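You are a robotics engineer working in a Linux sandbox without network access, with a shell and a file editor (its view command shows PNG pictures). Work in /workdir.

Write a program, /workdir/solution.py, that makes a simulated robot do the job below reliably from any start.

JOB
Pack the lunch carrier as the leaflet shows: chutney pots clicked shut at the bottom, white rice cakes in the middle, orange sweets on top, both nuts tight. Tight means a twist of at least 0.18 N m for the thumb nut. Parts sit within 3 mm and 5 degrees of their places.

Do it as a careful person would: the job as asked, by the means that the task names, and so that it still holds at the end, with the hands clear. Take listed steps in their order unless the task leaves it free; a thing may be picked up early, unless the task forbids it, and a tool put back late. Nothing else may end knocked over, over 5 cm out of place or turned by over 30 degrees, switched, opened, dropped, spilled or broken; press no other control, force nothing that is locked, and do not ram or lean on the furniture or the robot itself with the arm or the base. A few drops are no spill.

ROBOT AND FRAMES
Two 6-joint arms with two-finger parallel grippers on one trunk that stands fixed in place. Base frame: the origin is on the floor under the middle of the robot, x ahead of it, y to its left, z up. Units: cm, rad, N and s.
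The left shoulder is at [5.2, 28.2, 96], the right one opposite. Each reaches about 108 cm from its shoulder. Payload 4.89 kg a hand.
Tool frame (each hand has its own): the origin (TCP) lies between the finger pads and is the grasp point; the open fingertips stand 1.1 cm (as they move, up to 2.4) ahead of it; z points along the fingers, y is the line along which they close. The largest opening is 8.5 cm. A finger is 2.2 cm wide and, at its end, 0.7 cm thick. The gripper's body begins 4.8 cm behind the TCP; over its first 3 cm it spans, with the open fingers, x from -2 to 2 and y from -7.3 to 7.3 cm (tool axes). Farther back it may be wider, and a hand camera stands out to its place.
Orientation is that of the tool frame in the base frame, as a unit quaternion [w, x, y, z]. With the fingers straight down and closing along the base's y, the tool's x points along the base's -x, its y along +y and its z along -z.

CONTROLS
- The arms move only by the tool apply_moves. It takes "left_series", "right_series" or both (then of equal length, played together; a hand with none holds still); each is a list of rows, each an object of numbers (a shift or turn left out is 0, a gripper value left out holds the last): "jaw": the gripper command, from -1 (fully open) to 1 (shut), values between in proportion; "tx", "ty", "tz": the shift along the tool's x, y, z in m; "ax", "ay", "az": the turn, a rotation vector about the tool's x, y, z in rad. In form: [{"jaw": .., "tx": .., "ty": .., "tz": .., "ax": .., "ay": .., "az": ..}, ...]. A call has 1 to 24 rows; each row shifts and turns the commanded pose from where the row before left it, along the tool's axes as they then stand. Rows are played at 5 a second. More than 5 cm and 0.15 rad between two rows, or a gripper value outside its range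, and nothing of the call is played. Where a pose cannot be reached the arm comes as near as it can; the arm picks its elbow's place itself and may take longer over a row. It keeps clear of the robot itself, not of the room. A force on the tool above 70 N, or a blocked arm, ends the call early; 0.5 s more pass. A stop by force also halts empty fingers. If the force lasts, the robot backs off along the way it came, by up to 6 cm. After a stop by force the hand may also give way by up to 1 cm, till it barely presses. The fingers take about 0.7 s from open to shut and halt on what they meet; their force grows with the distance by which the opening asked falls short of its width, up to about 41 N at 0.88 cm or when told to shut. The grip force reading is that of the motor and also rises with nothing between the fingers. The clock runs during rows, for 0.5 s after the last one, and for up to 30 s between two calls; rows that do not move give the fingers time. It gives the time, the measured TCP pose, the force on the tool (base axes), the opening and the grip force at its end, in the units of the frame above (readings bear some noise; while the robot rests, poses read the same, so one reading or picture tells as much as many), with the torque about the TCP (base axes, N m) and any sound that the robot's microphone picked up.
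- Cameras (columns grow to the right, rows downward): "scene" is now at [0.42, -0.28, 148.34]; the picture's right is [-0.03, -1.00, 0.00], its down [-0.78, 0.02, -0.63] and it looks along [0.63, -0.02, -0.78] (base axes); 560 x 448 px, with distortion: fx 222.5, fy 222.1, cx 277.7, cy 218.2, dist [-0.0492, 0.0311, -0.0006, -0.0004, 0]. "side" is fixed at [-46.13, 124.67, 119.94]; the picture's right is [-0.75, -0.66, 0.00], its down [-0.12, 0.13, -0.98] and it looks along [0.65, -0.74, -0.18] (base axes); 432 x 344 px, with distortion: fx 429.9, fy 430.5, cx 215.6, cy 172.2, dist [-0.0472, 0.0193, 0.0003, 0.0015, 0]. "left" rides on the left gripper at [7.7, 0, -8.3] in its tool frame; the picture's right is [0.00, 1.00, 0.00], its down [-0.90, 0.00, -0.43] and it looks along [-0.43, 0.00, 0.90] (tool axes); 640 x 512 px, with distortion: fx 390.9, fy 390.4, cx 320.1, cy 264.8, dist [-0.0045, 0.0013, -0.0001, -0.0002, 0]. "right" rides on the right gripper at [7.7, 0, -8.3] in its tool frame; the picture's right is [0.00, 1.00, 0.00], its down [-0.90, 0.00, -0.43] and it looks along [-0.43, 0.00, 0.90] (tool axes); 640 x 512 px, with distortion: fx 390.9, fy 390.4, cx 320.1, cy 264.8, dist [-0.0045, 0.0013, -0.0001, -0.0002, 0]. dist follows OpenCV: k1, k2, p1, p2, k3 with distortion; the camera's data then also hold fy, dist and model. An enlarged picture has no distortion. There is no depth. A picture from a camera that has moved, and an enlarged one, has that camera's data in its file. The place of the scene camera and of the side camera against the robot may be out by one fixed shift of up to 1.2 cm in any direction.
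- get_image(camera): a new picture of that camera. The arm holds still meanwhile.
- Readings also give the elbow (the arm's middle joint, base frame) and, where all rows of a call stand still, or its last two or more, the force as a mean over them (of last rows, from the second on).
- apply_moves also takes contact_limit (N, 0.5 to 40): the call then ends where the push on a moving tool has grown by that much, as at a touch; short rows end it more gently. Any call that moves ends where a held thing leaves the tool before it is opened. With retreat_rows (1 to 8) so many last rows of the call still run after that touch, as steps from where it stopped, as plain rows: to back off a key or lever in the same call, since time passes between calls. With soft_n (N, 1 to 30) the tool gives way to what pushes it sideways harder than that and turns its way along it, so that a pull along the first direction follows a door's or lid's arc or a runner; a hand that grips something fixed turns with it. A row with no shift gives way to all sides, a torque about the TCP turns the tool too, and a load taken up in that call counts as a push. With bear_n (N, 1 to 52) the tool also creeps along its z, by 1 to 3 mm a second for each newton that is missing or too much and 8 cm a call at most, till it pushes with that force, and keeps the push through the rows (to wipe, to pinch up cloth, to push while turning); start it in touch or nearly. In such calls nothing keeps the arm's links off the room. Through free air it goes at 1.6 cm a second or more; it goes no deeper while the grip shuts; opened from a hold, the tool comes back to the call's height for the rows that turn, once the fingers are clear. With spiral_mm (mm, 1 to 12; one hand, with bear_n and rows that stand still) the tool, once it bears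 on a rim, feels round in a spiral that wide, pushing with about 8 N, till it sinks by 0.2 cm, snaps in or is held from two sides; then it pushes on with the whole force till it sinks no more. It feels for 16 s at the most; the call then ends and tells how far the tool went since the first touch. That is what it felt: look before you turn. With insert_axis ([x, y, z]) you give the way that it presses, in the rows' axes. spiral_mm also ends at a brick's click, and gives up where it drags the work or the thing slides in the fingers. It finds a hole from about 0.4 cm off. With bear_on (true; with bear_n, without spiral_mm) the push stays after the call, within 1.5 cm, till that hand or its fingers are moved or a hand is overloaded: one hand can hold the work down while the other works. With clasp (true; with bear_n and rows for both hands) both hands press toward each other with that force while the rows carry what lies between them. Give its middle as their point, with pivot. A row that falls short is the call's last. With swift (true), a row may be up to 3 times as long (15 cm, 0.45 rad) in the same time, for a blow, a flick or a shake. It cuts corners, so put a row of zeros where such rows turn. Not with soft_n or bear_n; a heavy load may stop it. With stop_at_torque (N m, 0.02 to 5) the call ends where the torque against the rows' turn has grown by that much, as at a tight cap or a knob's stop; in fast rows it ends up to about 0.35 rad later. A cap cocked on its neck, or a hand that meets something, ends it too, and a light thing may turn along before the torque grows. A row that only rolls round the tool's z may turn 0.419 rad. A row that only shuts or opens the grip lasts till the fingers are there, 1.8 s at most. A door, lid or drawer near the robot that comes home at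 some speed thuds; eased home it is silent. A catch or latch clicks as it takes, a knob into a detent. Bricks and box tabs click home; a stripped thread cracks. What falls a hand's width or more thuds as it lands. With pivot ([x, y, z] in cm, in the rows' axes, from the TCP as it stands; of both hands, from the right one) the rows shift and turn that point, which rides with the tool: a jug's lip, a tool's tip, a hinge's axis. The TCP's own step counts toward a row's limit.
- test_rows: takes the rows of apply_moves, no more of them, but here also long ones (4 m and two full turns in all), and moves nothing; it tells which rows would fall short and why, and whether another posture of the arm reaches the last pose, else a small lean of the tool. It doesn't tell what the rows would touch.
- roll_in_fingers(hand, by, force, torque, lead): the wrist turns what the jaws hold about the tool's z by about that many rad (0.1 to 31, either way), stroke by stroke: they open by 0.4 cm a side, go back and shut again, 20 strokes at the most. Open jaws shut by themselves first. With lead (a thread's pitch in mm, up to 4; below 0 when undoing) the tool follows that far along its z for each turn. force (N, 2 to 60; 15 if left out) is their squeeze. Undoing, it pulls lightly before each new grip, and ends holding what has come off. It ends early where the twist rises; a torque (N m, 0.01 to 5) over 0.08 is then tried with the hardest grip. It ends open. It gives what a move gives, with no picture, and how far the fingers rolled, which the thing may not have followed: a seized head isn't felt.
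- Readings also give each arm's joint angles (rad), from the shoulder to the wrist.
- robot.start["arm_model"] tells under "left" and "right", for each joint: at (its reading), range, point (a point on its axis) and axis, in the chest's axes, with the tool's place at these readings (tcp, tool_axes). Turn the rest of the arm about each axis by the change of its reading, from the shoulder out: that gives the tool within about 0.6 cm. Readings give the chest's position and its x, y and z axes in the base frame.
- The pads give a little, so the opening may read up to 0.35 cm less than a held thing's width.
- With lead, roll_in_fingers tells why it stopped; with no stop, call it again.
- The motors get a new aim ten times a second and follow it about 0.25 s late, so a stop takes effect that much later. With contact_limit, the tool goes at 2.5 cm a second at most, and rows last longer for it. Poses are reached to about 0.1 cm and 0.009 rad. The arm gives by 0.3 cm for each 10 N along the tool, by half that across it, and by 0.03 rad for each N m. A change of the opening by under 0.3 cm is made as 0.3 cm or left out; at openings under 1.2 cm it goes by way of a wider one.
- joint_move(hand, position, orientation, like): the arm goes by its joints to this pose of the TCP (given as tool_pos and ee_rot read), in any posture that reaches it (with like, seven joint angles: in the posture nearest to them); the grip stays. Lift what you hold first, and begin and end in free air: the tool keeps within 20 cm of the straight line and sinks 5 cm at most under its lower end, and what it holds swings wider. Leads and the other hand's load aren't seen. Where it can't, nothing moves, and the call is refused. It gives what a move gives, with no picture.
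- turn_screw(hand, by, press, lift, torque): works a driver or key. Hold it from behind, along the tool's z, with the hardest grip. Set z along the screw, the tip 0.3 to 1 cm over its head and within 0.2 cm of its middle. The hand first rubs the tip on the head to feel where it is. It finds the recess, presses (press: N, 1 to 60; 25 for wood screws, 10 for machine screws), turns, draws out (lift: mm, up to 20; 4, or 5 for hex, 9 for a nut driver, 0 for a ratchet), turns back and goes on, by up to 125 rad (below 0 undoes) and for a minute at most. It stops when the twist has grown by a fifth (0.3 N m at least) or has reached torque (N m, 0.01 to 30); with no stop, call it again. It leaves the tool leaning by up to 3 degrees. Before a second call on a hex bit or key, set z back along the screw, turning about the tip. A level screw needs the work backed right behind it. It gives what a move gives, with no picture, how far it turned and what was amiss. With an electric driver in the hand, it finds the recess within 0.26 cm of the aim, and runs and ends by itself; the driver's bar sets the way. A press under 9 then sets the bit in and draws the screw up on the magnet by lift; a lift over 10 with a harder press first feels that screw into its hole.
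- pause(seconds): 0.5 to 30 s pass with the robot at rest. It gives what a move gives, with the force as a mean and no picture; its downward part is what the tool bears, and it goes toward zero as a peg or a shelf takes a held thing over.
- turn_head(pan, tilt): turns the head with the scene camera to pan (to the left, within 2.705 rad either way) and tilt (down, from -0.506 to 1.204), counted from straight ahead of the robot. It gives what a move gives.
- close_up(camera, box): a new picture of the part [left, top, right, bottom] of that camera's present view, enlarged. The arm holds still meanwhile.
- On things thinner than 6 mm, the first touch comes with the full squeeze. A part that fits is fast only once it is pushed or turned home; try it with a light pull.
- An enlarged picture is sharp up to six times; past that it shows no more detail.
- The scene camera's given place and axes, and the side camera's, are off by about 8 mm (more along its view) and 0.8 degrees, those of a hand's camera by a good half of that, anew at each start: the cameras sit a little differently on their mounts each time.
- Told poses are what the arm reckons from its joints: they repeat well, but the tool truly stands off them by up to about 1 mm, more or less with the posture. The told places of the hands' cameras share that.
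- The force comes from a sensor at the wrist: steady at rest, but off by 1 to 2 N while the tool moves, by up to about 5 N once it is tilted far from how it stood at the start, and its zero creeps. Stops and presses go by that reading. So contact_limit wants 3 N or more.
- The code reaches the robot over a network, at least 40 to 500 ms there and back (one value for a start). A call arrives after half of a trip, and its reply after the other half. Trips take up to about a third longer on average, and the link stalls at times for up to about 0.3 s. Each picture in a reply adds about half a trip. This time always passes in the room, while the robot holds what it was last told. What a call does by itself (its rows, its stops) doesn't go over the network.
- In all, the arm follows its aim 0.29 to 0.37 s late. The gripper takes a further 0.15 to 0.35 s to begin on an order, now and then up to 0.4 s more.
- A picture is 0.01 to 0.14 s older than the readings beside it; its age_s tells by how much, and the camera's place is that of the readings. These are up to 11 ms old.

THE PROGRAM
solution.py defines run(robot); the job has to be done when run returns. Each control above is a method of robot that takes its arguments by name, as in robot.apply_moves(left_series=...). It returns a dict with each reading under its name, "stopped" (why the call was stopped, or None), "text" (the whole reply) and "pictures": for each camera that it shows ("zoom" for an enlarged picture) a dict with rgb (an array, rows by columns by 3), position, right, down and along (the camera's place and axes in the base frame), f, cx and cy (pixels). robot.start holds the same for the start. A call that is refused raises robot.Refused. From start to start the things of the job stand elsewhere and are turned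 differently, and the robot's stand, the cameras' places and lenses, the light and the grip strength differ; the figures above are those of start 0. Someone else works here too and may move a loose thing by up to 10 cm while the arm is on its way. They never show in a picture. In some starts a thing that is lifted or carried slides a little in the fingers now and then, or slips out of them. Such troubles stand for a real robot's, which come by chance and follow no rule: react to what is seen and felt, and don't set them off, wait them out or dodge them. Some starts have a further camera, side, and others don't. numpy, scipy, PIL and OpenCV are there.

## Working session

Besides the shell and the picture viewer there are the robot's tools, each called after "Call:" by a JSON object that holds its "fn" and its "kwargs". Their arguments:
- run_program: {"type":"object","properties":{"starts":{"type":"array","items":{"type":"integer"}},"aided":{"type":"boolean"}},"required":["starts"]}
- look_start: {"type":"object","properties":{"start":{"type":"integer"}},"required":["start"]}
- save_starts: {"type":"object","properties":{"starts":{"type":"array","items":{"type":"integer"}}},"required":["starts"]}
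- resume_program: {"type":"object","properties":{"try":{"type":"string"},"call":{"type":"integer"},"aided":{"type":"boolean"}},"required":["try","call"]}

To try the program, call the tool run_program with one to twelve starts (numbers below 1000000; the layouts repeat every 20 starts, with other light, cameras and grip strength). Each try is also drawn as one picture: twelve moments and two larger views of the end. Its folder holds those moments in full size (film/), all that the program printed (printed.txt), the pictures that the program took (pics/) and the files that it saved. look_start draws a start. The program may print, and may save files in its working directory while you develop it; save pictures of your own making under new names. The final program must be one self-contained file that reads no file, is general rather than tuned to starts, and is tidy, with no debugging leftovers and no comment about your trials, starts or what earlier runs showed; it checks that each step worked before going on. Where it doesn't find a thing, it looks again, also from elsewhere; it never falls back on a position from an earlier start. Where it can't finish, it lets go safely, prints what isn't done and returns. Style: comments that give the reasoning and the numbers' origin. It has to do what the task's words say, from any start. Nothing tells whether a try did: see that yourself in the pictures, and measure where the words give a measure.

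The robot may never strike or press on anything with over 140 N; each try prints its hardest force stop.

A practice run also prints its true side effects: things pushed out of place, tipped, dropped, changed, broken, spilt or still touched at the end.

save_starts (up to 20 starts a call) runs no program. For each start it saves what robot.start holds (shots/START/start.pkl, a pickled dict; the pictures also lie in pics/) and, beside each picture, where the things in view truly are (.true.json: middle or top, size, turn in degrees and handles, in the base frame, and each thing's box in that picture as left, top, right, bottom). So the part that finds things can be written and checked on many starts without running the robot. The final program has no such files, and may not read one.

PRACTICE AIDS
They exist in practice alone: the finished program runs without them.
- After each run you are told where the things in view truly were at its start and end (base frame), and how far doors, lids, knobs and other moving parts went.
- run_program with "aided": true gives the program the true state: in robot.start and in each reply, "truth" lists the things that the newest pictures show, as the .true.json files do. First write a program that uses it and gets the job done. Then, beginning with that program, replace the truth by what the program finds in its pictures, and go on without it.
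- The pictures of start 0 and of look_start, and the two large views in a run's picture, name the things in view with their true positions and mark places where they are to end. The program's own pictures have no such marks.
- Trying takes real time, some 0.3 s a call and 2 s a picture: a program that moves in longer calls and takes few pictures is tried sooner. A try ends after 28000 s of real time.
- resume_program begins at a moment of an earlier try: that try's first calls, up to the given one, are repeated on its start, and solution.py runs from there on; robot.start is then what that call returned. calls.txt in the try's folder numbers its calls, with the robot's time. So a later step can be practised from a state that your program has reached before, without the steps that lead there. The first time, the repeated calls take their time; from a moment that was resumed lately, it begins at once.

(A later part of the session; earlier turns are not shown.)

```bash
cd /workdir && cat src/c_vision.py src/d_arm.py
```

```text
# ---------------------------------------------------------------- pictures

def ramp(value, zero, one):
    return np.clip((value - zero) / (one - zero), 0, 1)


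class Camera:
    def __init__(self):
        self.mount = np.eye(4)      # how it truly sits, against what is told
        self.table_tint = None      # log(R/G) and log(B/G) of the table top, as it sees them


class View:
    """A picture with its geometry. For a hand's camera, fingers holds the gripper's spheres."""

    def __init__(self, picture, camera, fingers=()):
        self.camera, self.fingers = camera, fingers
        self.told = pose(picture["position"], Rotation.from_matrix(
            np.column_stack([picture["right"], picture["down"], picture["along"]])).as_rotvec())
        self.focal = np.array([picture["f"], picture.get("fy", picture["f"])])
        self.centre = np.array([picture["cx"], picture["cy"]]) - 0.5    # told from the pixel's corner
        self.bend = picture.get("dist", (0, 0))[:2]
        self.rgb = picture["rgb"]
        # Edges are sought in brightness and two colour differences; these weigh more, as shadows lack them.
        mix = np.float32([[1 / 3, -1.5, -0.75], [1 / 3, 0, 1.5], [1 / 3, 1.5, -0.75]])
        self.detail = cv2.GaussianBlur(self.rgb.astype(np.float32) @ mix, (0, 0), 0.7)
        self.mask_fingers()

    def mask_fingers(self):
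        self.free = np.zeros(self.rgb.shape[:2], np.uint8)
        self.free[4:-4, 4:-4] = 1
        for *middle, radius in self.fingers:
            seen = carry(inv(self.T), middle)
            if radius < 1 and seen[2] > 3:
                size = self.focal[0] * (radius + 0.1) * np.linalg.norm(seen) / seen[2] ** 2
                cv2.circle(self.free, np.int32(self.project(middle)).tolist(), int(size), 0, -1)

    @property
    def T(self):
        return self.told @ self.camera.mount

    def project(self, points):
        seen = carry(inv(self.T), points)
        flat = np.clip(seen[..., :2] / np.maximum(seen[..., 2:], 0.01), -9, 9)
        r2 = np.minimum((flat ** 2).sum(-1, keepdims=True), 3)
        return flat * (1 + self.bend[0] * r2 + self.bend[1] * r2 ** 2) * self.focal + self.centre

    @staticmethod
    def sample(image, pixels, how=cv2.INTER_LINEAR):
        return cv2.remap(image, pixels.astype(np.float32), None, how)

    def shows(self, pixels):
        return self.sample(self.free, pixels, cv2.INTER_NEAREST) > 0

    def tint(self):
        logs = np.log(cv2.GaussianBlur(self.rgb.astype(np.float32), (0, 0), 1.2) + 3)
        return logs[..., ::2] - logs[..., 1:2]

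    def likeness(self, colour):
        """How well each pixel has this colour, 0 to 1. Tints count from the blue table's, which
        takes out the camera's colour cast; a neutral grey is then about 0.2 redder."""
        red, blue = np.moveaxis(self.tint() - self.camera.table_tint, -1, 0)
        light = cv2.blur(self.rgb.mean(2, dtype=np.float32), (3, 3))
        bare = (np.hypot(red, blue) < 0.12) & (self.free > 0)
        light /= np.median(light[bare] if bare.sum() > 500 else light)
        grey = ramp(red, 0.06, 0.16) * ramp(red, 0.6, 0.45) * ramp(blue, -0.7, -0.5)
        return {"grey": lambda: grey,
                "white": lambda: grey * ramp(light, 1.0, 1.4),
                "black": lambda: grey * ramp(light, 1.5, 1.1),
                "red": lambda: ramp(red, 0.5, 0.8) * ramp(blue, -0.7, -0.5),
                "orange": lambda: ramp(red, 0.3, 0.5) * ramp(blue, -0.45, -0.65),
                "chutney": lambda: ramp(red, 0.2, 0.1) * ramp(blue, -0.35, -0.65),
                "not blue": lambda: ramp(blue, -0.1, -0.25)}[colour]()


def plan_grid(middle, reach, z, cell):
    """Level points round middle; rows run along y and columns along x."""
    steps = np.arange(-int(reach / cell), int(reach / cell) + 1) * cell
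    x, y = np.meshgrid(middle[0] + steps, middle[1] + steps)
    return np.dstack([x, y, np.full_like(x, z)])


def mosaic(views, grid, layer):
    """Mean of layer(view) over the views that show each point of the grid, and where any does."""
    total, count = 0, 0
    for view in views:
        pixels = view.project(grid)
        shown = view.shows(pixels)
        total, count = total + view.sample(layer(view), pixels) * shown, count + shown
    return (total / np.maximum(count, 1)).astype(np.float32), count > 0


def find_table(views, z):
    """The table top, as the rectangle round the largest blue area in front of the robot."""
    grid = plan_grid((85, 0), 65, z, 0.5)
    blue, shown = mosaic(views, grid, lambda view: view.tint() @ np.float32((-1, 1)))
    room, top = np.percentile(blue[shown], (30, 96))
    mask = cv2.morphologyEx(np.uint8(shown & (blue > (room + top) / 2)), cv2.MORPH_OPEN, np.ones((2, 2)))
    count, labels, stats, _ = cv2.connectedComponentsWithStats(cv2.dilate(mask, np.ones((7, 7))))
    if count < 2 or top - room < 0.2:
        raise Trouble("no table in sight")
    points = grid[(labels == 1 + stats[1:, cv2.CC_STAT_AREA].argmax()) & (mask > 0)]
    middle, size, degrees = cv2.minAreaRect(np.float32(points[:, :2]))
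    slab = block(0, half=np.divide(size, 2), bottom=-z)
    return Part(Kind("table", 1, [slab], None, 0), level((*middle, z), np.radians(degrees)))


def learn_table_tint(views, table):
    """More than a third of the top lies bare, and that is the bluest of what is on it."""
    grid = plan_grid(table.T[:2, 3], table.kind.radius, table.T[2, 3], 0.5)
    on_top = table.distance(grid) < 0.01
    tints = np.vstack([view.sample(view.tint(), view.project(grid))[on_top & view.shows(view.project(grid))]
                       for view in views])
    blue = tints[:, 1] - tints[:, 0]
    return np.median(tints[blue > np.percentile(blue, 60)], axis=0)


def propose(kind, views, table, count):
    """Rough poses at which the kind's colour fills its outline and ends there, best first."""
    cell = 0.4 if kind.radius > 3 else 0.25
    grid = plan_grid(table.T[:2, 3], table.kind.radius + 2, table.T[2, 3] + kind.patch_z, cell)
    likeness, _ = mosaic(views, grid, lambda view: view.likeness(kind.colour))
    around = plan_grid((0, 0), kind.radius + 1, 0, cell)
    yaws = np.arange(0, max(kind.period, 1e-3), 0.7 / kind.radius)
    best, best_yaw = np.zeros(likeness.shape), np.zeros(likeness.shape)
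    for yaw in yaws:
        outside = depth_outside(kind.patch, carry(level((0, 0, 0), -yaw), around)[..., :2])
        inner, outer = (outside < 0) & (outside > -1.5), (outside > 0) & (outside < 1)
        score = cv2.filter2D(likeness, -1, np.float32(inner / inner.sum() - outer / outer.sum()))
        best_yaw[score > best] = yaw
        best = np.maximum(best, score)
    best[table.distance(grid) > kind.patch_z + 0.01] = 0
    found = []
    while len(found) < count and best.max() > 0.15:
        at = np.unravel_index(best.argmax(), best.shape)
        found.append((best[at], level((*grid[at][:2], table.T[2, 3]), best_yaw[at])))
        best[np.linalg.norm(grid - grid[at], axis=2) < min(kind.radius, 4)] = 0
    return found


def outline(part, view, others):
    """The part's edge points that the view shows, in the part's frame, with their pixels and
    the edges' normals in the picture."""
    lines = list(part.kind.lines)
    for body in part.kind.bodies:
        pixels = view.project(carry(part.T, body))
        order = cv2.convexHull(np.float32(pixels), returnPoints=False).ravel()
        order = np.r_[order, order[0]]
        way = np.r_[0, np.cumsum(np.linalg.norm(np.diff(pixels[order], axis=0), axis=1))]
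        even = np.linspace(0, way[-1], 33 if part.kind.period else 81)
        lines.append(np.column_stack([np.interp(even, way, axis) for axis in body[order].T]))
    points = np.vstack([line[1:-1] for line in lines])
    ahead = np.vstack([line[2:] - line[:-2] for line in lines])
    placed = carry(part.T, points)
    pixels = view.project(placed)
    normals = (view.project(carry(part.T, points + 0.01 * ahead)) - pixels)[:, ::-1] * (1, -1)
    normals /= np.linalg.norm(normals, axis=1, keepdims=True) + 1e-12
    shown = view.shows(pixels[None])[0]
    sight = view.T[:3, 3] - placed
    sight /= np.linalg.norm(sight, axis=1, keepdims=True)
    rays = placed[:, None] + sight[:, None] * np.arange(0.5, 18, 0.5)[:, None]
    for other in others:
        near = np.linalg.norm(rays[..., :2] - other.T[:2, 3], axis=2).min(1) < other.kind.radius
        if other is not part and (near & shown).any():
            shown[near] &= other.distance(rays[near]).min(1) > 0.1
    return points[shown], pixels[shown], normals[shown]


STEP = 0.25     # pixels between the samples across an edge


def edge_strength(view, pixels, normals, reach):
    """Change of colour per pixel across each edge point, at offsets within reach; the change
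    along the edge is taken off, so that grain and crossing edges count for little."""
    offsets = np.arange(-int(reach / STEP) - 2, int(reach / STEP) + 3) * STEP
    across = pixels[:, None] + offsets[:, None] * normals[:, None]
    left, middle, right = (view.sample(view.detail, across + side * normals[:, None, ::-1] * (1, -1), cv2.INTER_CUBIC)
                           for side in (-1, 0, 1))
    colour = (left + middle + right) / 3
    strength = np.linalg.norm(colour[:, 4:] - colour[:, :-4], axis=2)
    return offsets[2:-2], strength, np.linalg.norm(right - left, axis=2)[:, 2:-2] / 2


def nearest_edges(view, pixels, normals, reach):
    """Offset of the best edge within reach of each point, and whether there is one."""
    offsets, strength, along = edge_strength(view, pixels, normals, reach)
    inner = strength[:, 1:-1]
    peak = (inner >= strength[:, :-2]) & (inner > strength[:, 2:]) & (inner > 2.5 + 2 * along[:, 1:-1])
    at = (peak * np.sqrt(inner) / (1 + (offsets[1:-1] / reach) ** 2)).argmax(1) + 1
    before, here, after = (strength[np.arange(len(at)), at + k] for k in (-1, 0, 1))
    return offsets[at] + STEP * (after - before) / np.maximum(4 * here - 2 * before - 2 * after, 1e-3), peak.any(1)


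def sensitivity(part, view, points, normals):
    """Pixels that each point moves along its normal for a shift and turn of the part, and of
    the camera, each in its own frame."""
    between = inv(view.T) @ part.T
    seen = carry(between, points)
    slope = np.column_stack([normals, -(normals * seen[:, :2]).sum(1) / seen[:, 2]]) * view.focal[0] / seen[:, 2:]
    own = slope @ between[:3, :3]
    return np.hstack([own, np.cross(points, own)]), -np.hstack([slope, np.cross(seen, slope)])


def adjust(parts, views, freedom, reaches, others=(), cameras=()):
    """Robust least squares that draws the parts' edges onto those in the pictures. freedom is
    the spread expected of a part's shift and turn; the cameras named get their mounts fitted too."""
    spread = np.r_[np.tile(freedom, len(parts)), np.tile((0.5, 0.5, 0.5, 0.02, 0.02, 0.02), len(cameras))]
    total = np.zeros(len(spread))
    for reach in reaches:
        rows, misses = [np.zeros((0, len(spread)))], [np.zeros(0)]
        for (i, part), view in itertools.product(enumerate(parts), views):
            points, pixels, normals = outline(part, view, others)
            if len(points):
                offsets, found = nearest_edges(view, pixels, normals, reach)
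                row = np.zeros((found.sum(), len(spread) // 6, 6))
                row[:, i], of_camera = sensitivity(part, view, points[found], normals[found])
                if view.camera in cameras:
                    row[:, len(parts) + cameras.index(view.camera)] = of_camera
                rows.append(row.reshape(-1, len(spread)) * spread)
                misses.append(offsets[found])
        rows, misses, change = np.vstack(rows), np.concatenate(misses), np.zeros(len(spread))
        for _ in range(6):
            weighted = rows.T / (1 + (3 * (rows @ change - misses) / reach) ** 2)
            change = np.linalg.solve(weighted @ rows + np.eye(len(spread)), weighted @ misses - total)
        total += change
        twists = (change * spread).reshape(-1, 2, 3)
        for part, twist in zip(parts, twists):
            part.T = part.T @ pose(*twist)
        for camera, twist in zip(cameras, twists[len(parts):]):
            camera.mount = camera.mount @ pose(*twist)


def agreement(part, views, others=()):
    """The share of the part's visible edges that the pictures bear out."""
    hits = []
    for view in views:
        points, pixels, normals = outline(part, view, others)
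        if len(points):
            scale = view.focal[0] / np.linalg.norm(view.T[:3, 3] - part.T[:3, 3])
            hits.extend(nearest_edges(view, pixels, normals, 0.9 + 0.04 * scale)[1])
    return np.sum(hits) / max(len(hits), 20)


TRIALS = np.vstack([np.zeros(6), np.random.default_rng(0).uniform(-2, 2, (3000, 6))])


def locate(part, views, freedom, others=()):
    """Fits the part's pose within about twice freedom of the present one; gives the agreement.
    Least squares alone may settle on a neighbouring edge, so trial poses are scored first."""
    freedom = np.array(freedom, float)
    for scale in (1, 0.35):
        trials = TRIALS * freedom * scale
        score = -0.1 * ((TRIALS * scale * (freedom > 0)) ** 2).sum(1)
        for view in views:
            points, pixels, normals = outline(part, view, others)
            if len(points):
                moved = np.clip(sensitivity(part, view, points, normals)[0] @ trials.T, -60, 60)
                offsets, strength, along = edge_strength(view, pixels, normals, np.abs(moved).max() + 1)
                merit = np.maximum(strength - along - 1, 0)
                slack = 2 * int(moved.std() / 6 / STEP) + 1
                merit = cv2.blur(cv2.dilate(merit / (merit + 8), np.ones((1, slack))), (slack, 1))
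                score += np.take_along_axis(merit, np.rint((moved - offsets[0]) / STEP).astype(int), 1).sum(0)
        part.T = part.T @ pose(*trials[score.argmax()].reshape(2, 3))
    adjust([part], views, freedom, (4, 2.5, 1.5), others)
    return agreement(part, views, others)


# ---------------------------------------------------------------- one arm

OPEN = 8.5
# Link lengths, from the arm model: TCP to wrist, wrist link, the wrist's sideways offset
# from the plane of the arm, upper arm and forearm.
TO_WRIST, WRIST_LINK, WRIST_OFFSET, UPPER_ARM, FOREARM = 24.2, 10.0, 13.4, 42.5, 39.2


class Arm:
    """Turns goals in the base frame into rows. Rows count from the commanded pose, not from
    the measured one, so that is kept track of here, as aim."""

    def __init__(self, robot, side):
        self.robot, self.side, self.reply = robot, side, robot.start
        self.base = np.add(robot.start["arm_model"][side]["point"][0], robot.start["chest position"])
        self.aim = self.pose
        self.camera = Camera()
        self.held, self.held_at = None, None    # the part in the fingers and its pose in the tool frame
        self.heard = ""

    def read(self, name):
        return self.reply[f"{self.side}_{name}"]

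    @property
    def pose(self):
        w, x, y, z = self.read("ee_rot")
        return pose(self.read("tool_pos"), Rotation.from_quat([x, y, z, w]).as_rotvec())

    @property
    def width(self):
        return self.read("grip_width")

    def bearing(self, T):
        """The direction, seen from above, in which the arm points for these tool poses."""
        x, y, _ = np.moveaxis(T[..., :3, 3] - TO_WRIST * T[..., :3, 2] - self.base, -1, 0)
        return np.arctan2(y, x) + np.sign(self.base[1]) * np.arcsin(np.minimum(WRIST_OFFSET / np.hypot(x, y), 1))

    def posture(self, T, tool_spheres):
        """For many tool poses: whether each is in reach, the last joint's angle, and the spheres
        of the hand, the wrist and the forearm's outer half."""
        bearing = self.bearing(T)
        ahead = np.column_stack([np.cos(bearing), np.sin(bearing), 0 * bearing])
        left = np.cross((0, 0, 1), ahead)
        link = np.cross(T[:, :3, 2], left)
        link /= np.linalg.norm(link, axis=1, keepdims=True)
        wrist = T[:, :3, 3] - TO_WRIST * T[:, :3, 2]
        knee = wrist - WRIST_LINK * link
        end = knee + np.sign(self.base[1]) * WRIST_OFFSET * left
        out, up = ((end - self.base) * ahead).sum(1), end[:, 2] - self.base[2]
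        stretch = np.hypot(out, up)
        slope = np.arctan2(up, out) - np.arccos(np.clip(
            (stretch ** 2 + FOREARM ** 2 - UPPER_ARM ** 2) / (2 * stretch * FOREARM), -1, 1))
        forearm = np.cos(slope)[:, None] * ahead + np.outer(np.sin(slope), (0, 0, 1))
        roll = np.arctan2((link * T[:, :3, 1]).sum(1), -(link * T[:, :3, 0]).sum(1))
        links = [np.linspace(a, b, 4, axis=1) for a, b in
                 ((wrist + 2 * link, knee), (knee + 0.15 * (knee - end), end), (end, end - 20 * forearm))]
        middles = np.concatenate([tool_spheres[:, :3] @ T[:, :3, :3].transpose(0, 2, 1) + T[:, None, :3, 3], *links], 1)
        # A little is kept in hand of the arm's full stretch and of the last joint's 3.05 rad.
        within = (stretch < UPPER_ARM + FOREARM - 1.0) & (stretch > 30) & (np.abs(roll) < 2.9)
        return within, roll, middles, np.r_[tool_spheres[:, 3], np.full(12, 4.6)]

    def line(self, A, B, step=4.0):
        """Poses from A to B, no further apart than a row may be. The hand turns the way round
        that keeps the last joint off its end stop."""
        ends = []
        for T in (A, B):
            yaw = self.bearing(T) + wrap(heading(T @ FINGERS_DOWN) - self.bearing(T))
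            ends.append(np.r_[T[:3, 3], yaw, turn_of(level((0, 0, 0), -yaw) @ T @ FINGERS_DOWN)])
        change = ends[1] - ends[0]
        count = int(max(np.linalg.norm(change[:3]) / step, np.linalg.norm(change[3:]) / 0.135)) + 1
        return [level(q[:3], q[3]) @ pose(turn=q[4:]) @ FINGERS_DOWN for q in np.linspace(*ends, count + 1)[1:]]

    def take_reply(self, reply):
        self.reply = reply
        self.heard += str(reply.get("heard", ""))
        if self.held:
            self.held.T = self.pose @ self.held_at
        return reply["stopped"] or ("out of reach" if "out of reach" in reply["text"] else None)

    def play(self, rows, **options):
        return self.take_reply(self.robot.apply_moves(**{f"{self.side}_series": rows}, **options))

    def move(self, *goals, step=4.0, feel=None):
        """Straight lines through the goals. With feel it ends at a push of that many newtons,
        and tells whether it did; any other stop is trouble."""
        path = [self.aim]
        for goal in goals:
            path += self.line(path[-1], goal, step)
        path.append(path[-1])   # a still row lets the arm catch up before a picture or reading
        rows = [dict(zip(("tx", "ty", "tz", "ax", "ay", "az"), map(float, np.r_[T[:3, 3] / 100, turn_of(T)])))
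                for T in (inv(A) @ B for A, B in zip(path, path[1:]))]
        for first in range(0, len(rows), 24):
            chunk = rows[first:first + 24]
            stopped = self.play(chunk, **({"contact_limit": feel} if feel and len(chunk) > 1 else {}))
            if stopped and "as much as was asked" in stopped:
                # The aim stays on the line, as far along as the tool got.
                way = path[-1][:3, 3] - path[0][:3, 3]
                self.aim = min(path, key=lambda T: np.linalg.norm(T[:3, 3] - self.pose[:3, 3]))
                self.aim = pose(way * ((self.pose - self.aim)[:3, 3] @ way) / (way @ way + 1e-9)) @ self.aim
                return True
            if stopped:
                self.aim = self.pose
                raise Trouble(f"{self.side} arm: {stopped}")
        self.aim = path[-1]
        return False

    def settle(self, goal, point=(0, 0, 0)):
        """Brings a point of the tool frame to where goal has it, making up for the millimetre
        by which the arm stops short of its aim."""
        self.move(goal, step=1.0)
        for _ in range(2):
            short = carry(goal, point) - carry(self.pose, point)
            if np.linalg.norm(short[:2]) > 0.035:
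                self.move(pose(np.clip(0.8 * short, -0.3, 0.3)) @ self.aim)

    def sink(self, depth, feel, step=0.5):
        return self.move(raised(self.aim, -depth), step=step, feel=feel)

    def jaws(self, width):
        self.play([{"jaw": float(1 - 2 * width / OPEN)}])

    def look(self):
        fingers = hand_spheres(self.width)
        fingers[:, :3] = carry(self.pose, fingers[:, :3])
        return View(self.robot.get_image(camera=self.side)["pictures"][self.side], self.camera, fingers)
```

```bash
cd /workdir && cat src/e_plan.py dev/log.py dev/both.sh
```

```text
# ---------------------------------------------------------------- grasps and clear paths

class Grip:
    """Openings of the jaws: wide on the way down, asked to hold, the part's width, and loose to
    let go inside the carrier. tip is the fingertips' height above the part's underside."""

    def __init__(self, wide, asked, width, loose, tip, y=0.0, yaws=(0.0, np.pi)):
        self.wide, self.asked, self.width, self.loose = wide, asked, width, loose
        self.tip, self.y, self.yaws = tip, y, yaws

    def tool(self, yaw, lean):
        """The tool's pose in the part's frame. A leaning finger (2.2 wide) dips one corner, so
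        it is raised by that much and grips nearer to that corner."""
        aside = np.clip(2 * lean, -0.6, 0.6)
        height = self.tip + (1.1 - abs(aside)) * np.sin(abs(lean))
        return hand_pose((0, self.y, height), yaw, lean) @ pose((-aside, 0, -fingertip(self.width)))


ROUND = np.radians(np.arange(0, 360, 10))
GRIPS = {
    TIN: Grip(2.5, 0.0, 0.43, 1.6, 2.1, y=6.05),        # by the wall, half way between the eyelets
    LID: Grip(3.5, 0.0, 1.55, 3.0, 1.25, yaws=ROUND),   # by the knob
    HANDLE: Grip(3.0, 0.0, 1.3, 2.6, 3.3),              # by the bar
    POT: Grip(5.4, 3.7, 4.0, 4.7, 1.0, yaws=[0]),
    CAP: Grip(5.8, 4.3, 4.6, 5.3, 0.3, yaws=[0]),
    NUT: Grip(4.0, 2.0, 2.6, 3.4, 0.9, yaws=[0]),
    # Food dents from 7 N on: these openings press it with 4 N at most.
    CAKE: Grip(6.0, 4.45, 4.5, 5.4, 0.55, yaws=[0]),
    SWEET: Grip(5.2, 3.9, 4.05, 4.8, 0.7, yaws=[0]),
}


def alike(kind, T):
    """The poses in which a part of this kind looks the same as at T."""
    return [T @ level((0, 0, 0), yaw) for yaw in (np.arange(0, 6, kind.period) if kind.period else ROUND)]


def load_spheres(kind, T):
    """The underside of a carried part as spheres."""
    grid = plan_grid((0, 0), kind.radius, 0.8, 1.0)
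    points = carry(T, grid[depth_outside(kind.blocks, grid[..., :2]) < -0.2])
    return np.column_stack([points, np.full(len(points), 0.9)])


def gaps(middles, radii, obstacles, within=3.0):
    """For each obstacle and each set of spheres, the room between them, counted up to within."""
    room = np.full((len(obstacles), *middles.shape[:2]), within)
    for gap, obstacle in zip(room, obstacles):
        off = np.abs(middles - obstacle.T[:3, 3]) - radii[:, None] - within
        near = (np.maximum(off[..., 0], off[..., 1]) < obstacle.kind.radius) & (off[..., 2] < obstacle.kind.height)
        gap[near] = obstacle.distance(middles[near]) - np.broadcast_to(radii, near.shape)[near]
    return np.minimum(room.min(2), within)


def awkwardness(arm, poses, width, obstacles, margin=0.1):
    """A cost for each tool pose that grows as things come close; infinite if it cannot be taken."""
    within, roll, middles, radii = arm.posture(poses, hand_spheres(width))
    cost = np.full(len(poses), np.inf)
    room = gaps(middles[within], radii, obstacles)
    cost[within] = np.where(room > margin, 0.5 / np.maximum(room, margin) - 0.5 / 3, np.inf).sum(0)
    return cost + 0.03 * roll ** 2


def plan_transfer(arms, part, goals, obstacles, leans):
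    """The least awkward way to take the part to one of the goals: (cost, arm, the part's pose,
    the tool's pose in the part's frame, goal). Nothing on the table overhangs, so a hand that
    has room at a grasp also has room straight above it."""
    grip, starts = GRIPS[part.kind], alike(part.kind, part.T)
    others = [other for other in obstacles if other is not part]
    best = (np.inf, None, None, None, None)
    for lean, arm in itertools.product(sorted(leans, key=abs), arms):
        price = 4 * abs(lean)
        if price > best[0] or not goals:
            break
        grasps = np.array([grip.tool(yaw, lean) for yaw in grip.yaws])
        costs = []
        for places, width in ((starts, grip.wide), (goals, grip.loose)):
            poses = (np.array(places)[:, None] @ grasps).reshape(-1, 4, 4)
            cost = awkwardness(arm, poses, width, others)
            cost[~arm.posture(raised(poses, 6 if places is starts else 12), np.zeros((0, 4)))[0]] = np.inf
            costs.append(cost.reshape(len(places), len(grasps)))
        total = price + costs[0].min(0) + costs[1].min(0)
        k = total.argmin()
        if total[k] < best[0]:
            best = (total[k], arm, starts[costs[0][:, k].argmin()], grasps[k], goals[costs[1][:, k].argmin()])
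    return best


def plan_path(arm, goal, width, obstacles, hub):
    """Waypoints for the shortest way up, across and down that keeps clear; where there is none,
    the hand goes by way of the hub, a place in free air where it can turn."""
    spheres = hand_spheres(width)
    if arm.held:
        spheres = np.vstack([spheres, load_spheres(arm.held.kind, arm.held_at)])
    obstacles = [other for other in obstacles if other is not arm.held]

    def clear(poses, margin):
        within, _, middles, radii = arm.posture(np.array(poses), spheres)
        return within & (gaps(middles, radii, obstacles, margin).min(0) >= margin)

    for margin, by_hub in itertools.product((1.5, 0.25), (False, True)):
        ends = [[raised(T, up) for up in (0, 2, 4, 6, 9, 12, 16, 20, 25)] for T in (arm.aim, goal)]
        ends = [list(itertools.compress(poses, clear(poses, margin))) for poses in ends]
        for first, last in sorted(itertools.product(*ends), key=lambda pair: pair[0][2, 3] + pair[1][2, 3]):
            way = [first, *(pose(hub - T[:3, 3]) @ T for T in (first, last) if by_hub), last]
            if clear([T for A, B in zip(way, way[1:]) for T in arm.line(A, B, 1.5)], margin).all():
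                return way + [goal]
    raise Trouble(f"no clear way for the {arm.side} arm")


# ======== development logging (not part of the final program)
import pickle as _pk, time as _time, traceback as _tb
np.set_printoptions(precision=2, suppress=True, linewidth=200)
_N={'frame':'carrier frame','tin':'lunch tin','handle':'carrier handle','sweet':'sweet ball'}
_S=dict(truth=None,n=0,t=0,fits=[],f=None)
def _log(*a):
    print('%4d %6.1f'%(_S['n'],_S['t']),*a,file=_S['f'],flush=True)
class _Spy:
    def __init__(s,r): s._r=r; s.start=r.start; s.Refused=r.Refused
    def __getattr__(s,name):
        def call(**k):
            r=getattr(s._r,name)(**k); _S['n']+=1; _S['t']=r.get('time',_S['t'])
            if r.get('pictures'):
                _S['truth']=r.get('truth')
                for c,p in r['pictures'].items(): p['n']='%03d_%s'%(_S['n'],c); p['truth']=r.get('truth')
            h='left' if 'left_series' in k or k.get('hand')=='left' else 'right'
            rows=k.get(h+'_series',[{}])
            if h+'_tool_pos' in r and (r['stopped'] or r.get('heard') or 'jaw' in rows[0] or 'contact_limit' in k or name!='apply_moves' or 'bear_n' in k or 'stop_at_torque' in k):
                _log('    ',name[:5],h[0],{a:b for a,b in k.items() if 'series' not in a and a!='hand'} or '',r[h+'_tool_pos'],'F',r[h+'_ft_force'],'Mz',r[h+'_moment'][2],'w',r[h+'_grip_width'],'g',r[h+'_gripper_force'],r.get('heard') or '',(r['stopped'] or '').split(': ')[-1][:50])
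            return r
        return call
_vi=View.__init__
def _vinit(s,picture,*a,**k):
    _vi(s,picture,*a,**k); s.n=picture.get('n'); s.truth=picture.get('truth')
View.__init__=_vinit
def _err(part,truth):
    T=[t for t in truth or [] if t['name']==_N.get(part.kind.name,part.kind.name)]
    if not T: return ''
    c=carry(part.T,(0,0,part.kind.height/2)); t=min(T,key=lambda t:np.linalg.norm(t['centre']-c))
    return 'err %s tilt %s'%(c-t['centre'],t['tilt'])+(' yaw %.1f'%np.degrees(wrap(heading(part.T)-np.radians(t['yaw']),np.pi)) if part.kind.period else '')
_loc=locate
def locate(part,views,freedom,others=(),**k):
    T0=part.T; q=_loc(part,views,freedom,others,**k); d=inv(T0)@part.T
    _S['fits'].append(dict(kind=part.kind.name,T0=T0,T=part.T,q=q,freedom=freedom,by=_tb.extract_stack()[-2].name,views=[(v.n,v.camera.mount,v.camera.table_tint,np.float32(v.fingers),v.truth) for v in views],others=[(o.kind.name,o.T) for o in others if o is not part]))
    if len(views)<4: _log('  fit',_tb.extract_stack()[-2].name,part.kind.name,'q %.2f'%q,'moved',d[:3,3],np.degrees(turn_of(d)).round(1),_err(part,views[-1].truth))
    return q
_pt=plan_transfer
def plan_transfer(arms,part,*a,**k):
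    t=_time.time(); r=_pt(arms,part,*a,**k)
    _log('  plan',part.kind.name,part.T[:2,3],'cost %.2f'%r[0],*([r[1].side,'lean %.0f'%np.degrees(np.arcsin(-r[3][2,0])),'yaw %.0f -> %.0f'%tuple(np.degrees(heading(T@r[3]@FINGERS_DOWN)) for T in(r[2],r[4])),r[4][:3,3]] if r[1] else []),'%.1fs'%(_time.time()-t))
    return r
def _wrap(cls,name,after=None):
    f=getattr(cls,name)
    def g(s,*a,**k):
        _log(name.upper(),*[getattr(x,'name',None) or x.kind.name for x in a if isinstance(x,(Kind,Part))])
        try: r=f(s,*a,**k)
        except Trouble as e: _log('!! TROUBLE in',name,e); raise
        if after: after(s,r,*a)
        return r
    setattr(cls,name,g)
for _n in('put','set_aside','survey','recover','prepare','turn_up'):
    if hasattr(Packer,_n): _wrap(Packer,_n)
_wrap(Bench,'calibrate',lambda s,r,a,*_:_log('  mount',a.camera.mount[:3,3],'z',r[1]))
_wrap(Bench,'take_stock',lambda s,r,*a:_log('  found',len(s.parts),*['%s%s'%(p.kind.name,p.T[:3,3].round(1)) for p in s.parts if p not in s.stack[1:]]))
_run=run
def run(robot):
    _S['f']=open('log.txt','w'); t=_time.time()
    try: _run(_Spy(robot))
    except Trouble as e: print('TROUBLE',e)
    finally:
        _pk.dump(_S['fits'],open('fits.pkl','wb')); _log('real %.0f s'%(_time.time()-t))
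#!/bin/bash
export OMP_NUM_THREADS=1 OPENBLAS_NUM_THREADS=1; cd /workdir
python3 $1 $(seq 0 9) > tmp/a.txt 2>&1 & python3 $1 $(seq 10 14) 16 17 18 19 > tmp/b.txt 2>&1; wait; cat tmp/a.txt tmp/b.txt
```

```bash
cd /workdir && cat src/f_job.py
```

```text
# ---------------------------------------------------------------- the workplace

FLAT = np.array([0.3, 0.3, 0, 0, 0, 0.05])      # how far a standing thing may be from where it is thought
SEEN = 0.5                                      # agreement above which a thing counts as seen


def flat(kind):
    return FLAT * (1, 1, 1, 1, 1, kind.period > 0)


def viewpoint(target, yaw, lean, distance):
    """The tool pose at which the hand's camera has the target in its middle."""
    return hand_pose(target, yaw, lean) @ pose(-np.array([7.7, 0, -8.3]) - distance * np.array([-0.43, 0, 0.9]))


class Bench:
    """What stands where, and the two arms that move among it."""

    def __init__(self, robot):
        self.robot = robot
        self.arms = [Arm(robot, "left"), Arm(robot, "right")]
        self.table, self.walls = None, []
        self.parts = []     # all that has been found
        self.stack = []     # the frame and what has been put on it, in order
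        self.busy = None    # the arm that is over the table; the other one is parked

    def all(self, kind):
        return [part for part in self.parts if part.kind is kind]

    def loose(self, kind):
        return [part for part in self.all(kind) if part not in self.stack]

    @property
    def top(self):
        return [part for part in self.stack if part.kind in (FRAME, TIN, LID)][-1]

    @property
    def obstacles(self):
        return [self.table, *self.walls, *self.parts]

    def air(self, height):
        """The space just over the table, as a thing to keep out of."""
        return Part(Kind("air", 1, [block(height, half=self.table.kind.blocks[0][2:4])], None, 0), self.table.T)

    def set_table(self, table):
        """A wall and a counter stand a finger's width behind the table's two far edges."""
        self.table, self.walls = table, []
        half = np.array(table.kind.blocks[0][2:4])
        for outward in np.diag(-np.sign(inv(table.T)[:2, 3])):
            slab = block(200, half=100 - 80 * np.abs(outward), at=outward * (half + 21))
            self.walls.append(Part(Kind("wall", 1, [slab], None, 0), table.T))

    # ---- moving about

    def go(self, arm, goal, height=3.5):
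        """Takes the hand to goal, crossing no lower than height, above the low things on the table."""
        if self.busy not in (None, arm):
            self.park(self.busy)
        self.busy = arm
        hub = self.table.T[:3, 3] + (-22, 0.2 * arm.base[1], 32)
        way = plan_path(arm, goal, arm.width, self.obstacles + [self.air(height)], hub)
        arm.move(*way, step=3.0 if arm.held else 4.5)

    def rest(self, arm):
        return hand_pose(self.table.T[:3, 3] + (-38, 1.05 * arm.base[1], 36), 0)

    def park(self, arm):
        self.go(arm, self.rest(arm))
        self.busy = None

    def view(self, arm, target, distance, yaw, lean, height=3.5):
        """A picture of target from the clear pose nearest to this yaw and lean, or None."""
        choices = np.array(list(itertools.product(np.radians(np.arange(-180, 180, 15)), np.radians((-25, -12, 0, 12, 25)))))
        poses = np.array([viewpoint(target, *choice, distance) for choice in choices])
        cost = awkwardness(arm, poses, arm.width, self.obstacles + [self.air(height)], margin=2.0)
        cost += wrap(choices[:, 0] - yaw) ** 2 + 10 * (choices[:, 1] - lean) ** 2
        if np.isinf(cost.min()):
            return None
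        self.go(arm, poses[cost.argmin()], height)
        return arm.look()

    # ---- finding things

    def overview(self, arm, yaw):
        """Pictures of the table's middle and of its quarters on this arm's side, from above
        everything that stands on it."""
        arm.jaws(OPEN)
        half = np.array(self.table.kind.blocks[0][2:4])
        targets = [carry(self.table.T, (*(half * share), 0)) for share in
                   ((0, 0), (0.5, 0.5), (0.5, -0.5), (-0.5, -0.5), (-0.5, 0.5))]
        views = [self.view(arm, target, 47, yaw, -0.3, LEAFLET.height - 2) for target in sorted(targets, key=lambda p: -p[0])
                 if (target - self.table.T[:3, 3])[1] * np.sign(arm.base[1]) > -10]
        return [view for view in views if view]

    def calibrate(self, arm):
        """Finds how the hand's camera truly sits, and the table's height, from the tins seen from
        all round. Threading the rods needs about a millimetre; the told mount is out by up to ten."""
        views = self.overview(arm, 0.0)
        arm.camera.table_tint = learn_table_tint(views, self.table)
        tins = [Part(TIN, T) for _, T in propose(TIN, views, self.table, TIN.count)]
        freedom = (1, 1, 2, 0, 0, 0.2)
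        adjust(tins, views, freedom, (12, 9, 6, 4, 3, 2), cameras=[arm.camera])
        tins = [tin for tin in tins if agreement(tin, views) > SEEN]
        if not tins:
            raise Trouble("no tin in sight")
        nearest = min(tins, key=lambda tin: tin.T[0, 3])
        ahead = arm.bearing(nearest.T)
        for yaw, lean in ((-2.1, 0), (-1.0, 0.2), (0, -0.44), (1.0, 0), (2.1, 0)):
            views.append(self.view(arm, carry(nearest.T, (0, 0, 4)), 29, ahead + yaw, lean, ROD_TOP + 1))
        views = [view for view in views if view]
        for reaches in ((12, 9, 6, 4), (3, 2, 1.5, 1.5)):
            adjust(tins, views, freedom, reaches, cameras=[arm.camera])
            for view in views:
                view.mask_fingers()
        if agreement(nearest, views) < 0.65:
            raise Trouble(f"the pictures of the {arm.side} camera do not agree")
        return views, np.mean([tin.T[2, 3] for tin in tins])

    def prepare(self):
        # The usual 75 cm of a table serve until its height has been measured.
        self.set_table(find_table([View(self.robot.start["pictures"]["scene"], Camera())], 75.0))
        for arm in self.arms:
            arm.move(raised(arm.aim, max(0, self.rest(arm)[2, 3] - 4 - arm.aim[2, 3])), self.rest(arm))
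        (left, left_z), (right, right_z) = (self.calibrate(arm) for arm in self.arms)
        self.set_table(find_table(left + right, (left_z + right_z) / 2))
        self.take_stock(left + right)

    def stand(self, kind, T):
        """The pose T, at the height of what lies under it: the tray's floor or the table."""
        on_tray = kind in GRIPS and any(depth_outside(TRAY.blocks, carry(inv(tray.T), T[:3, 3])[:2]) < 0 for tray in self.all(TRAY))
        return level((*T[:2, 3], self.table.T[2, 3] + FLOOR * on_tray), heading(T))

    def take_stock(self, views):
        """Finds the carrier and then all loose things afresh."""
        if self.stack:
            self.find_carrier(views)
        self.parts = list(self.stack)
        for kind in KINDS:
            wanted = kind.count - len(self.all(kind))
            rated = []
            for score, T in propose(kind, views, self.table, kind.count + 3) if wanted else ():
                part = Part(kind, self.stand(kind, T))
                rated.append((locate(part, views, flat(kind), self.parts), score, part))
            for agreed, score, part in sorted(rated, key=lambda r: -r[0] - r[1]):
                if agreed > SEEN and agreed + score > 1 and len(self.all(kind)) < kind.count:
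                    self.parts.append(part)
        self.stack = self.stack or self.all(FRAME)

    def find_carrier(self, views):
        top = self.top
        shelf = Part(self.table.kind, raised(self.table.T, top.T[2, 3] - self.table.T[2, 3]))
        places = [top.T] + [T for _, T in propose(top.kind, views, shelf, 5)]
        for T in places:
            # A moved carrier is taken to have turned by less than a quarter turn.
            found = Part(top.kind, level(T[:3, 3], heading(top.T) + wrap(heading(T) - heading(top.T), np.pi)))
            if locate(found, views, FLAT) > SEEN:
                self.shift_carrier(found.T @ inv(top.T))
                return
        raise Trouble("the carrier is not in sight")

    def shift_carrier(self, shift):
        for part in self.stack:
            part.T = shift @ part.T

    def follow_carrier(self, views):
        """Brings the carrier's pose up to date from close pictures: all of it by its top part,
        then the frame by itself, as the eyelets have a millimetre of play on the rods."""
        top = Part(self.top.kind, self.top.T)
        if locate(top, views, FLAT / 2, [part for part in self.parts if part is not self.top]) < SEEN:
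            raise Trouble("the carrier is not where it was")
        self.shift_carrier(top.T @ inv(self.top.T))
        locate(self.stack[0], views, FLAT / 6, self.parts)

    def survey(self, yaw):
        self.take_stock([view for arm in self.arms for view in self.overview(arm, yaw)])


# ---------------------------------------------------------------- the job

LEANS = np.radians((0, 10, -10, 20, -20, 30, -30, 40, -40, 50, -50))
IN_HAND = {TIN: (0.2, 0.1, 0.25, 0.02, 0.04, 0.02), LID: (0.2, 0.2, 0.2, 0.03, 0.03, 0.03),
           HANDLE: (0.25, 0.08, 0.25, 0.02, 0.04, 0.01)}
TIER = 4.1      # the tins nest by 0.3


class Packer(Bench):

    def pick(self, arm, part, grasp):
        grip = GRIPS[part.kind]
        above = max(part.kind.height + 2, 5.5) - grip.tip
        arm.jaws(grip.wide)
        self.go(arm, raised(part.T @ grasp, above))
        expected = part.T
        if locate(part, [arm.look()], flat(part.kind), self.parts) < SEEN or apart(part.T, expected) > 0.6:
            raise Trouble(f"the {part.kind.name} is not where it was")
        arm.settle(raised(part.T @ grasp, above))
        if arm.sink(above, feel=5):
            raise Trouble(f"the fingers met something on the way to the {part.kind.name}")
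        arm.jaws(grip.asked)
        if abs(arm.width - grip.width) > 0.2:
            raise Trouble(f"the fingers missed the {part.kind.name}")
        arm.held, arm.held_at = part, inv(arm.pose) @ part.T
        arm.move(raised(arm.aim, 2), step=0.7)
        self.check_hold(arm)

    def check_hold(self, arm):
        """Measures how the part sits in the fingers now; gives the picture."""
        part, view = arm.held, arm.look()
        if locate(part, [view], IN_HAND.get(part.kind, (0.2, 0.06, 0.2, 0, 0, 0)), self.parts) < SEEN:
            raise Trouble(f"the {part.kind.name} has slipped")
        arm.held_at = inv(arm.pose) @ part.T
        return view

    def let_go(self, arm, rise):
        part, arm.held = arm.held, None
        arm.jaws(GRIPS[part.kind].loose)
        arm.move(raised(arm.aim, rise), step=1.5)

    def free_spots(self, part):
        """Poses on the near side of the table with the most room all round."""
        grid = plan_grid(self.table.T[:2, 3], self.table.kind.radius, self.table.T[2, 3], 3.0).reshape(-1, 3)
        grid = grid[(grid[:, 0] < self.table.T[0, 3] - 5) & (self.table.distance(grid) < 0.01)]
        spots = np.array([level(p, yaw) for p in grid for yaw in np.arange(0, part.kind.period + 0.01, np.pi / 8)])
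        rim = load_spheres(part.kind, np.eye(4))[::2, :3]
        points = rim @ spots[:, :3, :3].transpose(0, 2, 1) + spots[:, None, :3, 3]
        room = [-2 * depth_outside(self.table.kind.blocks, carry(inv(self.table.T), points)[..., :2])]
        room += [depth_outside(other.kind.blocks, carry(inv(other.T), points)[..., :2]) - 5 * (other.kind in (FRAME, LEAFLET))
                 for other in self.parts if other is not part]
        room = np.min(room, axis=(0, 2))
        return [T for k in np.argsort(-room)[:4] if room[k] > 2.5 for T in alike(part.kind, spots[k])]

    def set_aside(self, part):
        """Takes a part from where the hand can only reach it leaning, or soon not at all, to a free spot."""
        cost, arm, start, grasp, goal = plan_transfer(self.arms, part, self.free_spots(part), self.obstacles, LEANS)
        if np.isinf(cost):
            raise Trouble(f"no way to reach the {part.kind.name}")
        part.T = start
        self.pick(arm, part, grasp)
        self.go(arm, raised(goal @ inv(arm.held_at), 5.5))
        self.check_hold(arm)
        self.lower(arm, goal, 5.5)
        self.let_go(arm, 6)
        part.T = goal

    def clear_ground(self):
        """Moves what the growing carrier would fence in, such as the handle that lies between it
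        and the leaflet, as soon as there is a free spot for it."""
        full = Part(Kind("full carrier", 1, [block(ROD_TOP - 1, 6.2)], None, 0), self.stack[0].T)
        for part in self.parts:
            if part.kind in GRIPS and part not in self.stack and apart(part.T, full.T) < 18:
                overhead = alike(part.kind, raised(full.T, 25))
                if plan_transfer(self.arms, part, overhead, self.obstacles + [full], LEANS)[0] > 4 and self.free_spots(part):
                    self.set_aside(part)

    def lower(self, arm, goal, height):
        """Sets the held part down by feel. The arm stops late, so the last stretch is slow."""
        part = arm.held
        arm.settle(raised(goal @ inv(arm.held_at), height), arm.held_at[:3, 3])
        if not arm.sink(height - 0.4, feel=4):
            arm.sink(0.55, feel=3, step=0.08)
        if part.T[2, 3] - goal[2, 3] > 0.25:
            raise Trouble(f"the {part.kind.name} does not go down")

    def fetch(self, kind, seat):
        """Picks up the handiest loose part of this kind in a grasp that suits the seat."""
        for _ in range(2):
            plans = [(plan_transfer(self.arms, part, alike(kind, seat), self.obstacles, LEANS[:1 if kind is NUT else 5]), part)
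                     for part in self.loose(kind)]
            if not plans:
                raise Trouble(f"no {kind.name} in sight")
            (cost, arm, start, grasp, goal), part = min(plans, key=lambda plan: plan[0][0])
            if cost < np.inf:
                part.T = start
                self.pick(arm, part, grasp)
                return arm, part, goal
            self.set_aside(part)
        raise Trouble(f"no way to bring the {kind.name}")

    def put(self, kind, base, offset):
        """Puts a part of this kind at offset from base, a part of the carrier."""
        arm, part, goal = self.fetch(kind, base.T @ level(offset))
        seat = inv(base.T) @ goal
        rods = self.stack[0].T[2, 3] + ROD_TOP - goal[2, 3]
        if base.kind is FRAME:
            heights = rods + 2.5, rods + 0.7 - (3.4 if kind is TIN else 0)
        else:
            heights = self.top.T[2, 3] + TIN.height + 2 - goal[2, 3], (1.6 if kind is CAP else 1.0)
        self.go(arm, raised(goal @ inv(arm.held_at), heights[0]))
        self.follow_carrier([self.check_hold(arm)])
        arm.move(raised(base.T @ seat @ inv(arm.held_at), heights[0]))
        if arm.sink(heights[0] - heights[1], feel=4):
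            raise Trouble(f"the {kind.name} met something over its place")
        self.follow_carrier([self.check_hold(arm)])
        if kind is NUT:
            self.screw_on(arm, base.T @ seat, heights[1])
        else:
            self.lower(arm, base.T @ seat, heights[1])
            self.let_go(arm, 7)
        part.T = base.T @ seat
        self.stack.append(part)
        arm.jaws(OPEN)
        view = arm.look()
        self.follow_carrier([view])
        if locate(part, [view], flat(kind), self.parts) < SEEN or apart(part.T, base.T @ seat) > 0.22:
            print("OFF", kind.name, (inv(base.T @ seat) @ part.T)[:3, 3])
        if kind is CAP:
            self.press_shut(arm, part)
        return part

    def press_shut(self, arm, cap):
        arm.jaws(0)
        arm.heard = ""
        on_top = hand_pose(carry(cap.T, (0, 0, CAP.height + fingertip(0))), heading(arm.aim @ FINGERS_DOWN))
        arm.move(raised(on_top, 3))
        arm.sink(2.5, feel=4)
        arm.sink(2.3, feel=30, step=0.1)
        print("heard", arm.heard, arm.read("ft_force"), arm.pose[2, 3] - on_top[2, 3])
        arm.move(raised(on_top, 7), step=1.5)

    def screw_on(self, arm, goal, height):
        self.lower(arm, raised(goal, 0.6), height - 0.6)
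        arm.held = None
        for _ in range(2):
            stopped = arm.take_reply(self.robot.roll_in_fingers(hand=arm.side, by=25, force=15, torque=0.25, lead=1.0))
            print("roll", stopped, arm.reply.get("fingers rolled"), arm.pose[:3, 3], arm.read("ft_force"))
            if stopped:
                break
        arm.aim = arm.pose
        arm.move(raised(arm.aim, 7), step=1.5)

    def pack(self):
        self.prepare()
        frame = self.stack[0]
        for tier, filling in enumerate((POT, CAKE, SWEET)):
            self.clear_ground()
            tin = self.put(TIN, frame, (0, 0, 0.6 + TIER * tier))
            items = [self.put(filling, tin, (0, y, FLOOR)) for y in (WELL_Y, -WELL_Y)]
            for pot in items if filling is POT else ():
                self.put(CAP, pot, (0, 0, 1.9))
        self.put(LID, frame, (0, 0, 12.8))
        self.put(HANDLE, frame, (0, 0, 13.6))
        for x in RODS:
            self.put(NUT, frame, (x, 0, 14.0))
        self.park(self.busy)


def run(robot):
    Packer(robot).pack()
```

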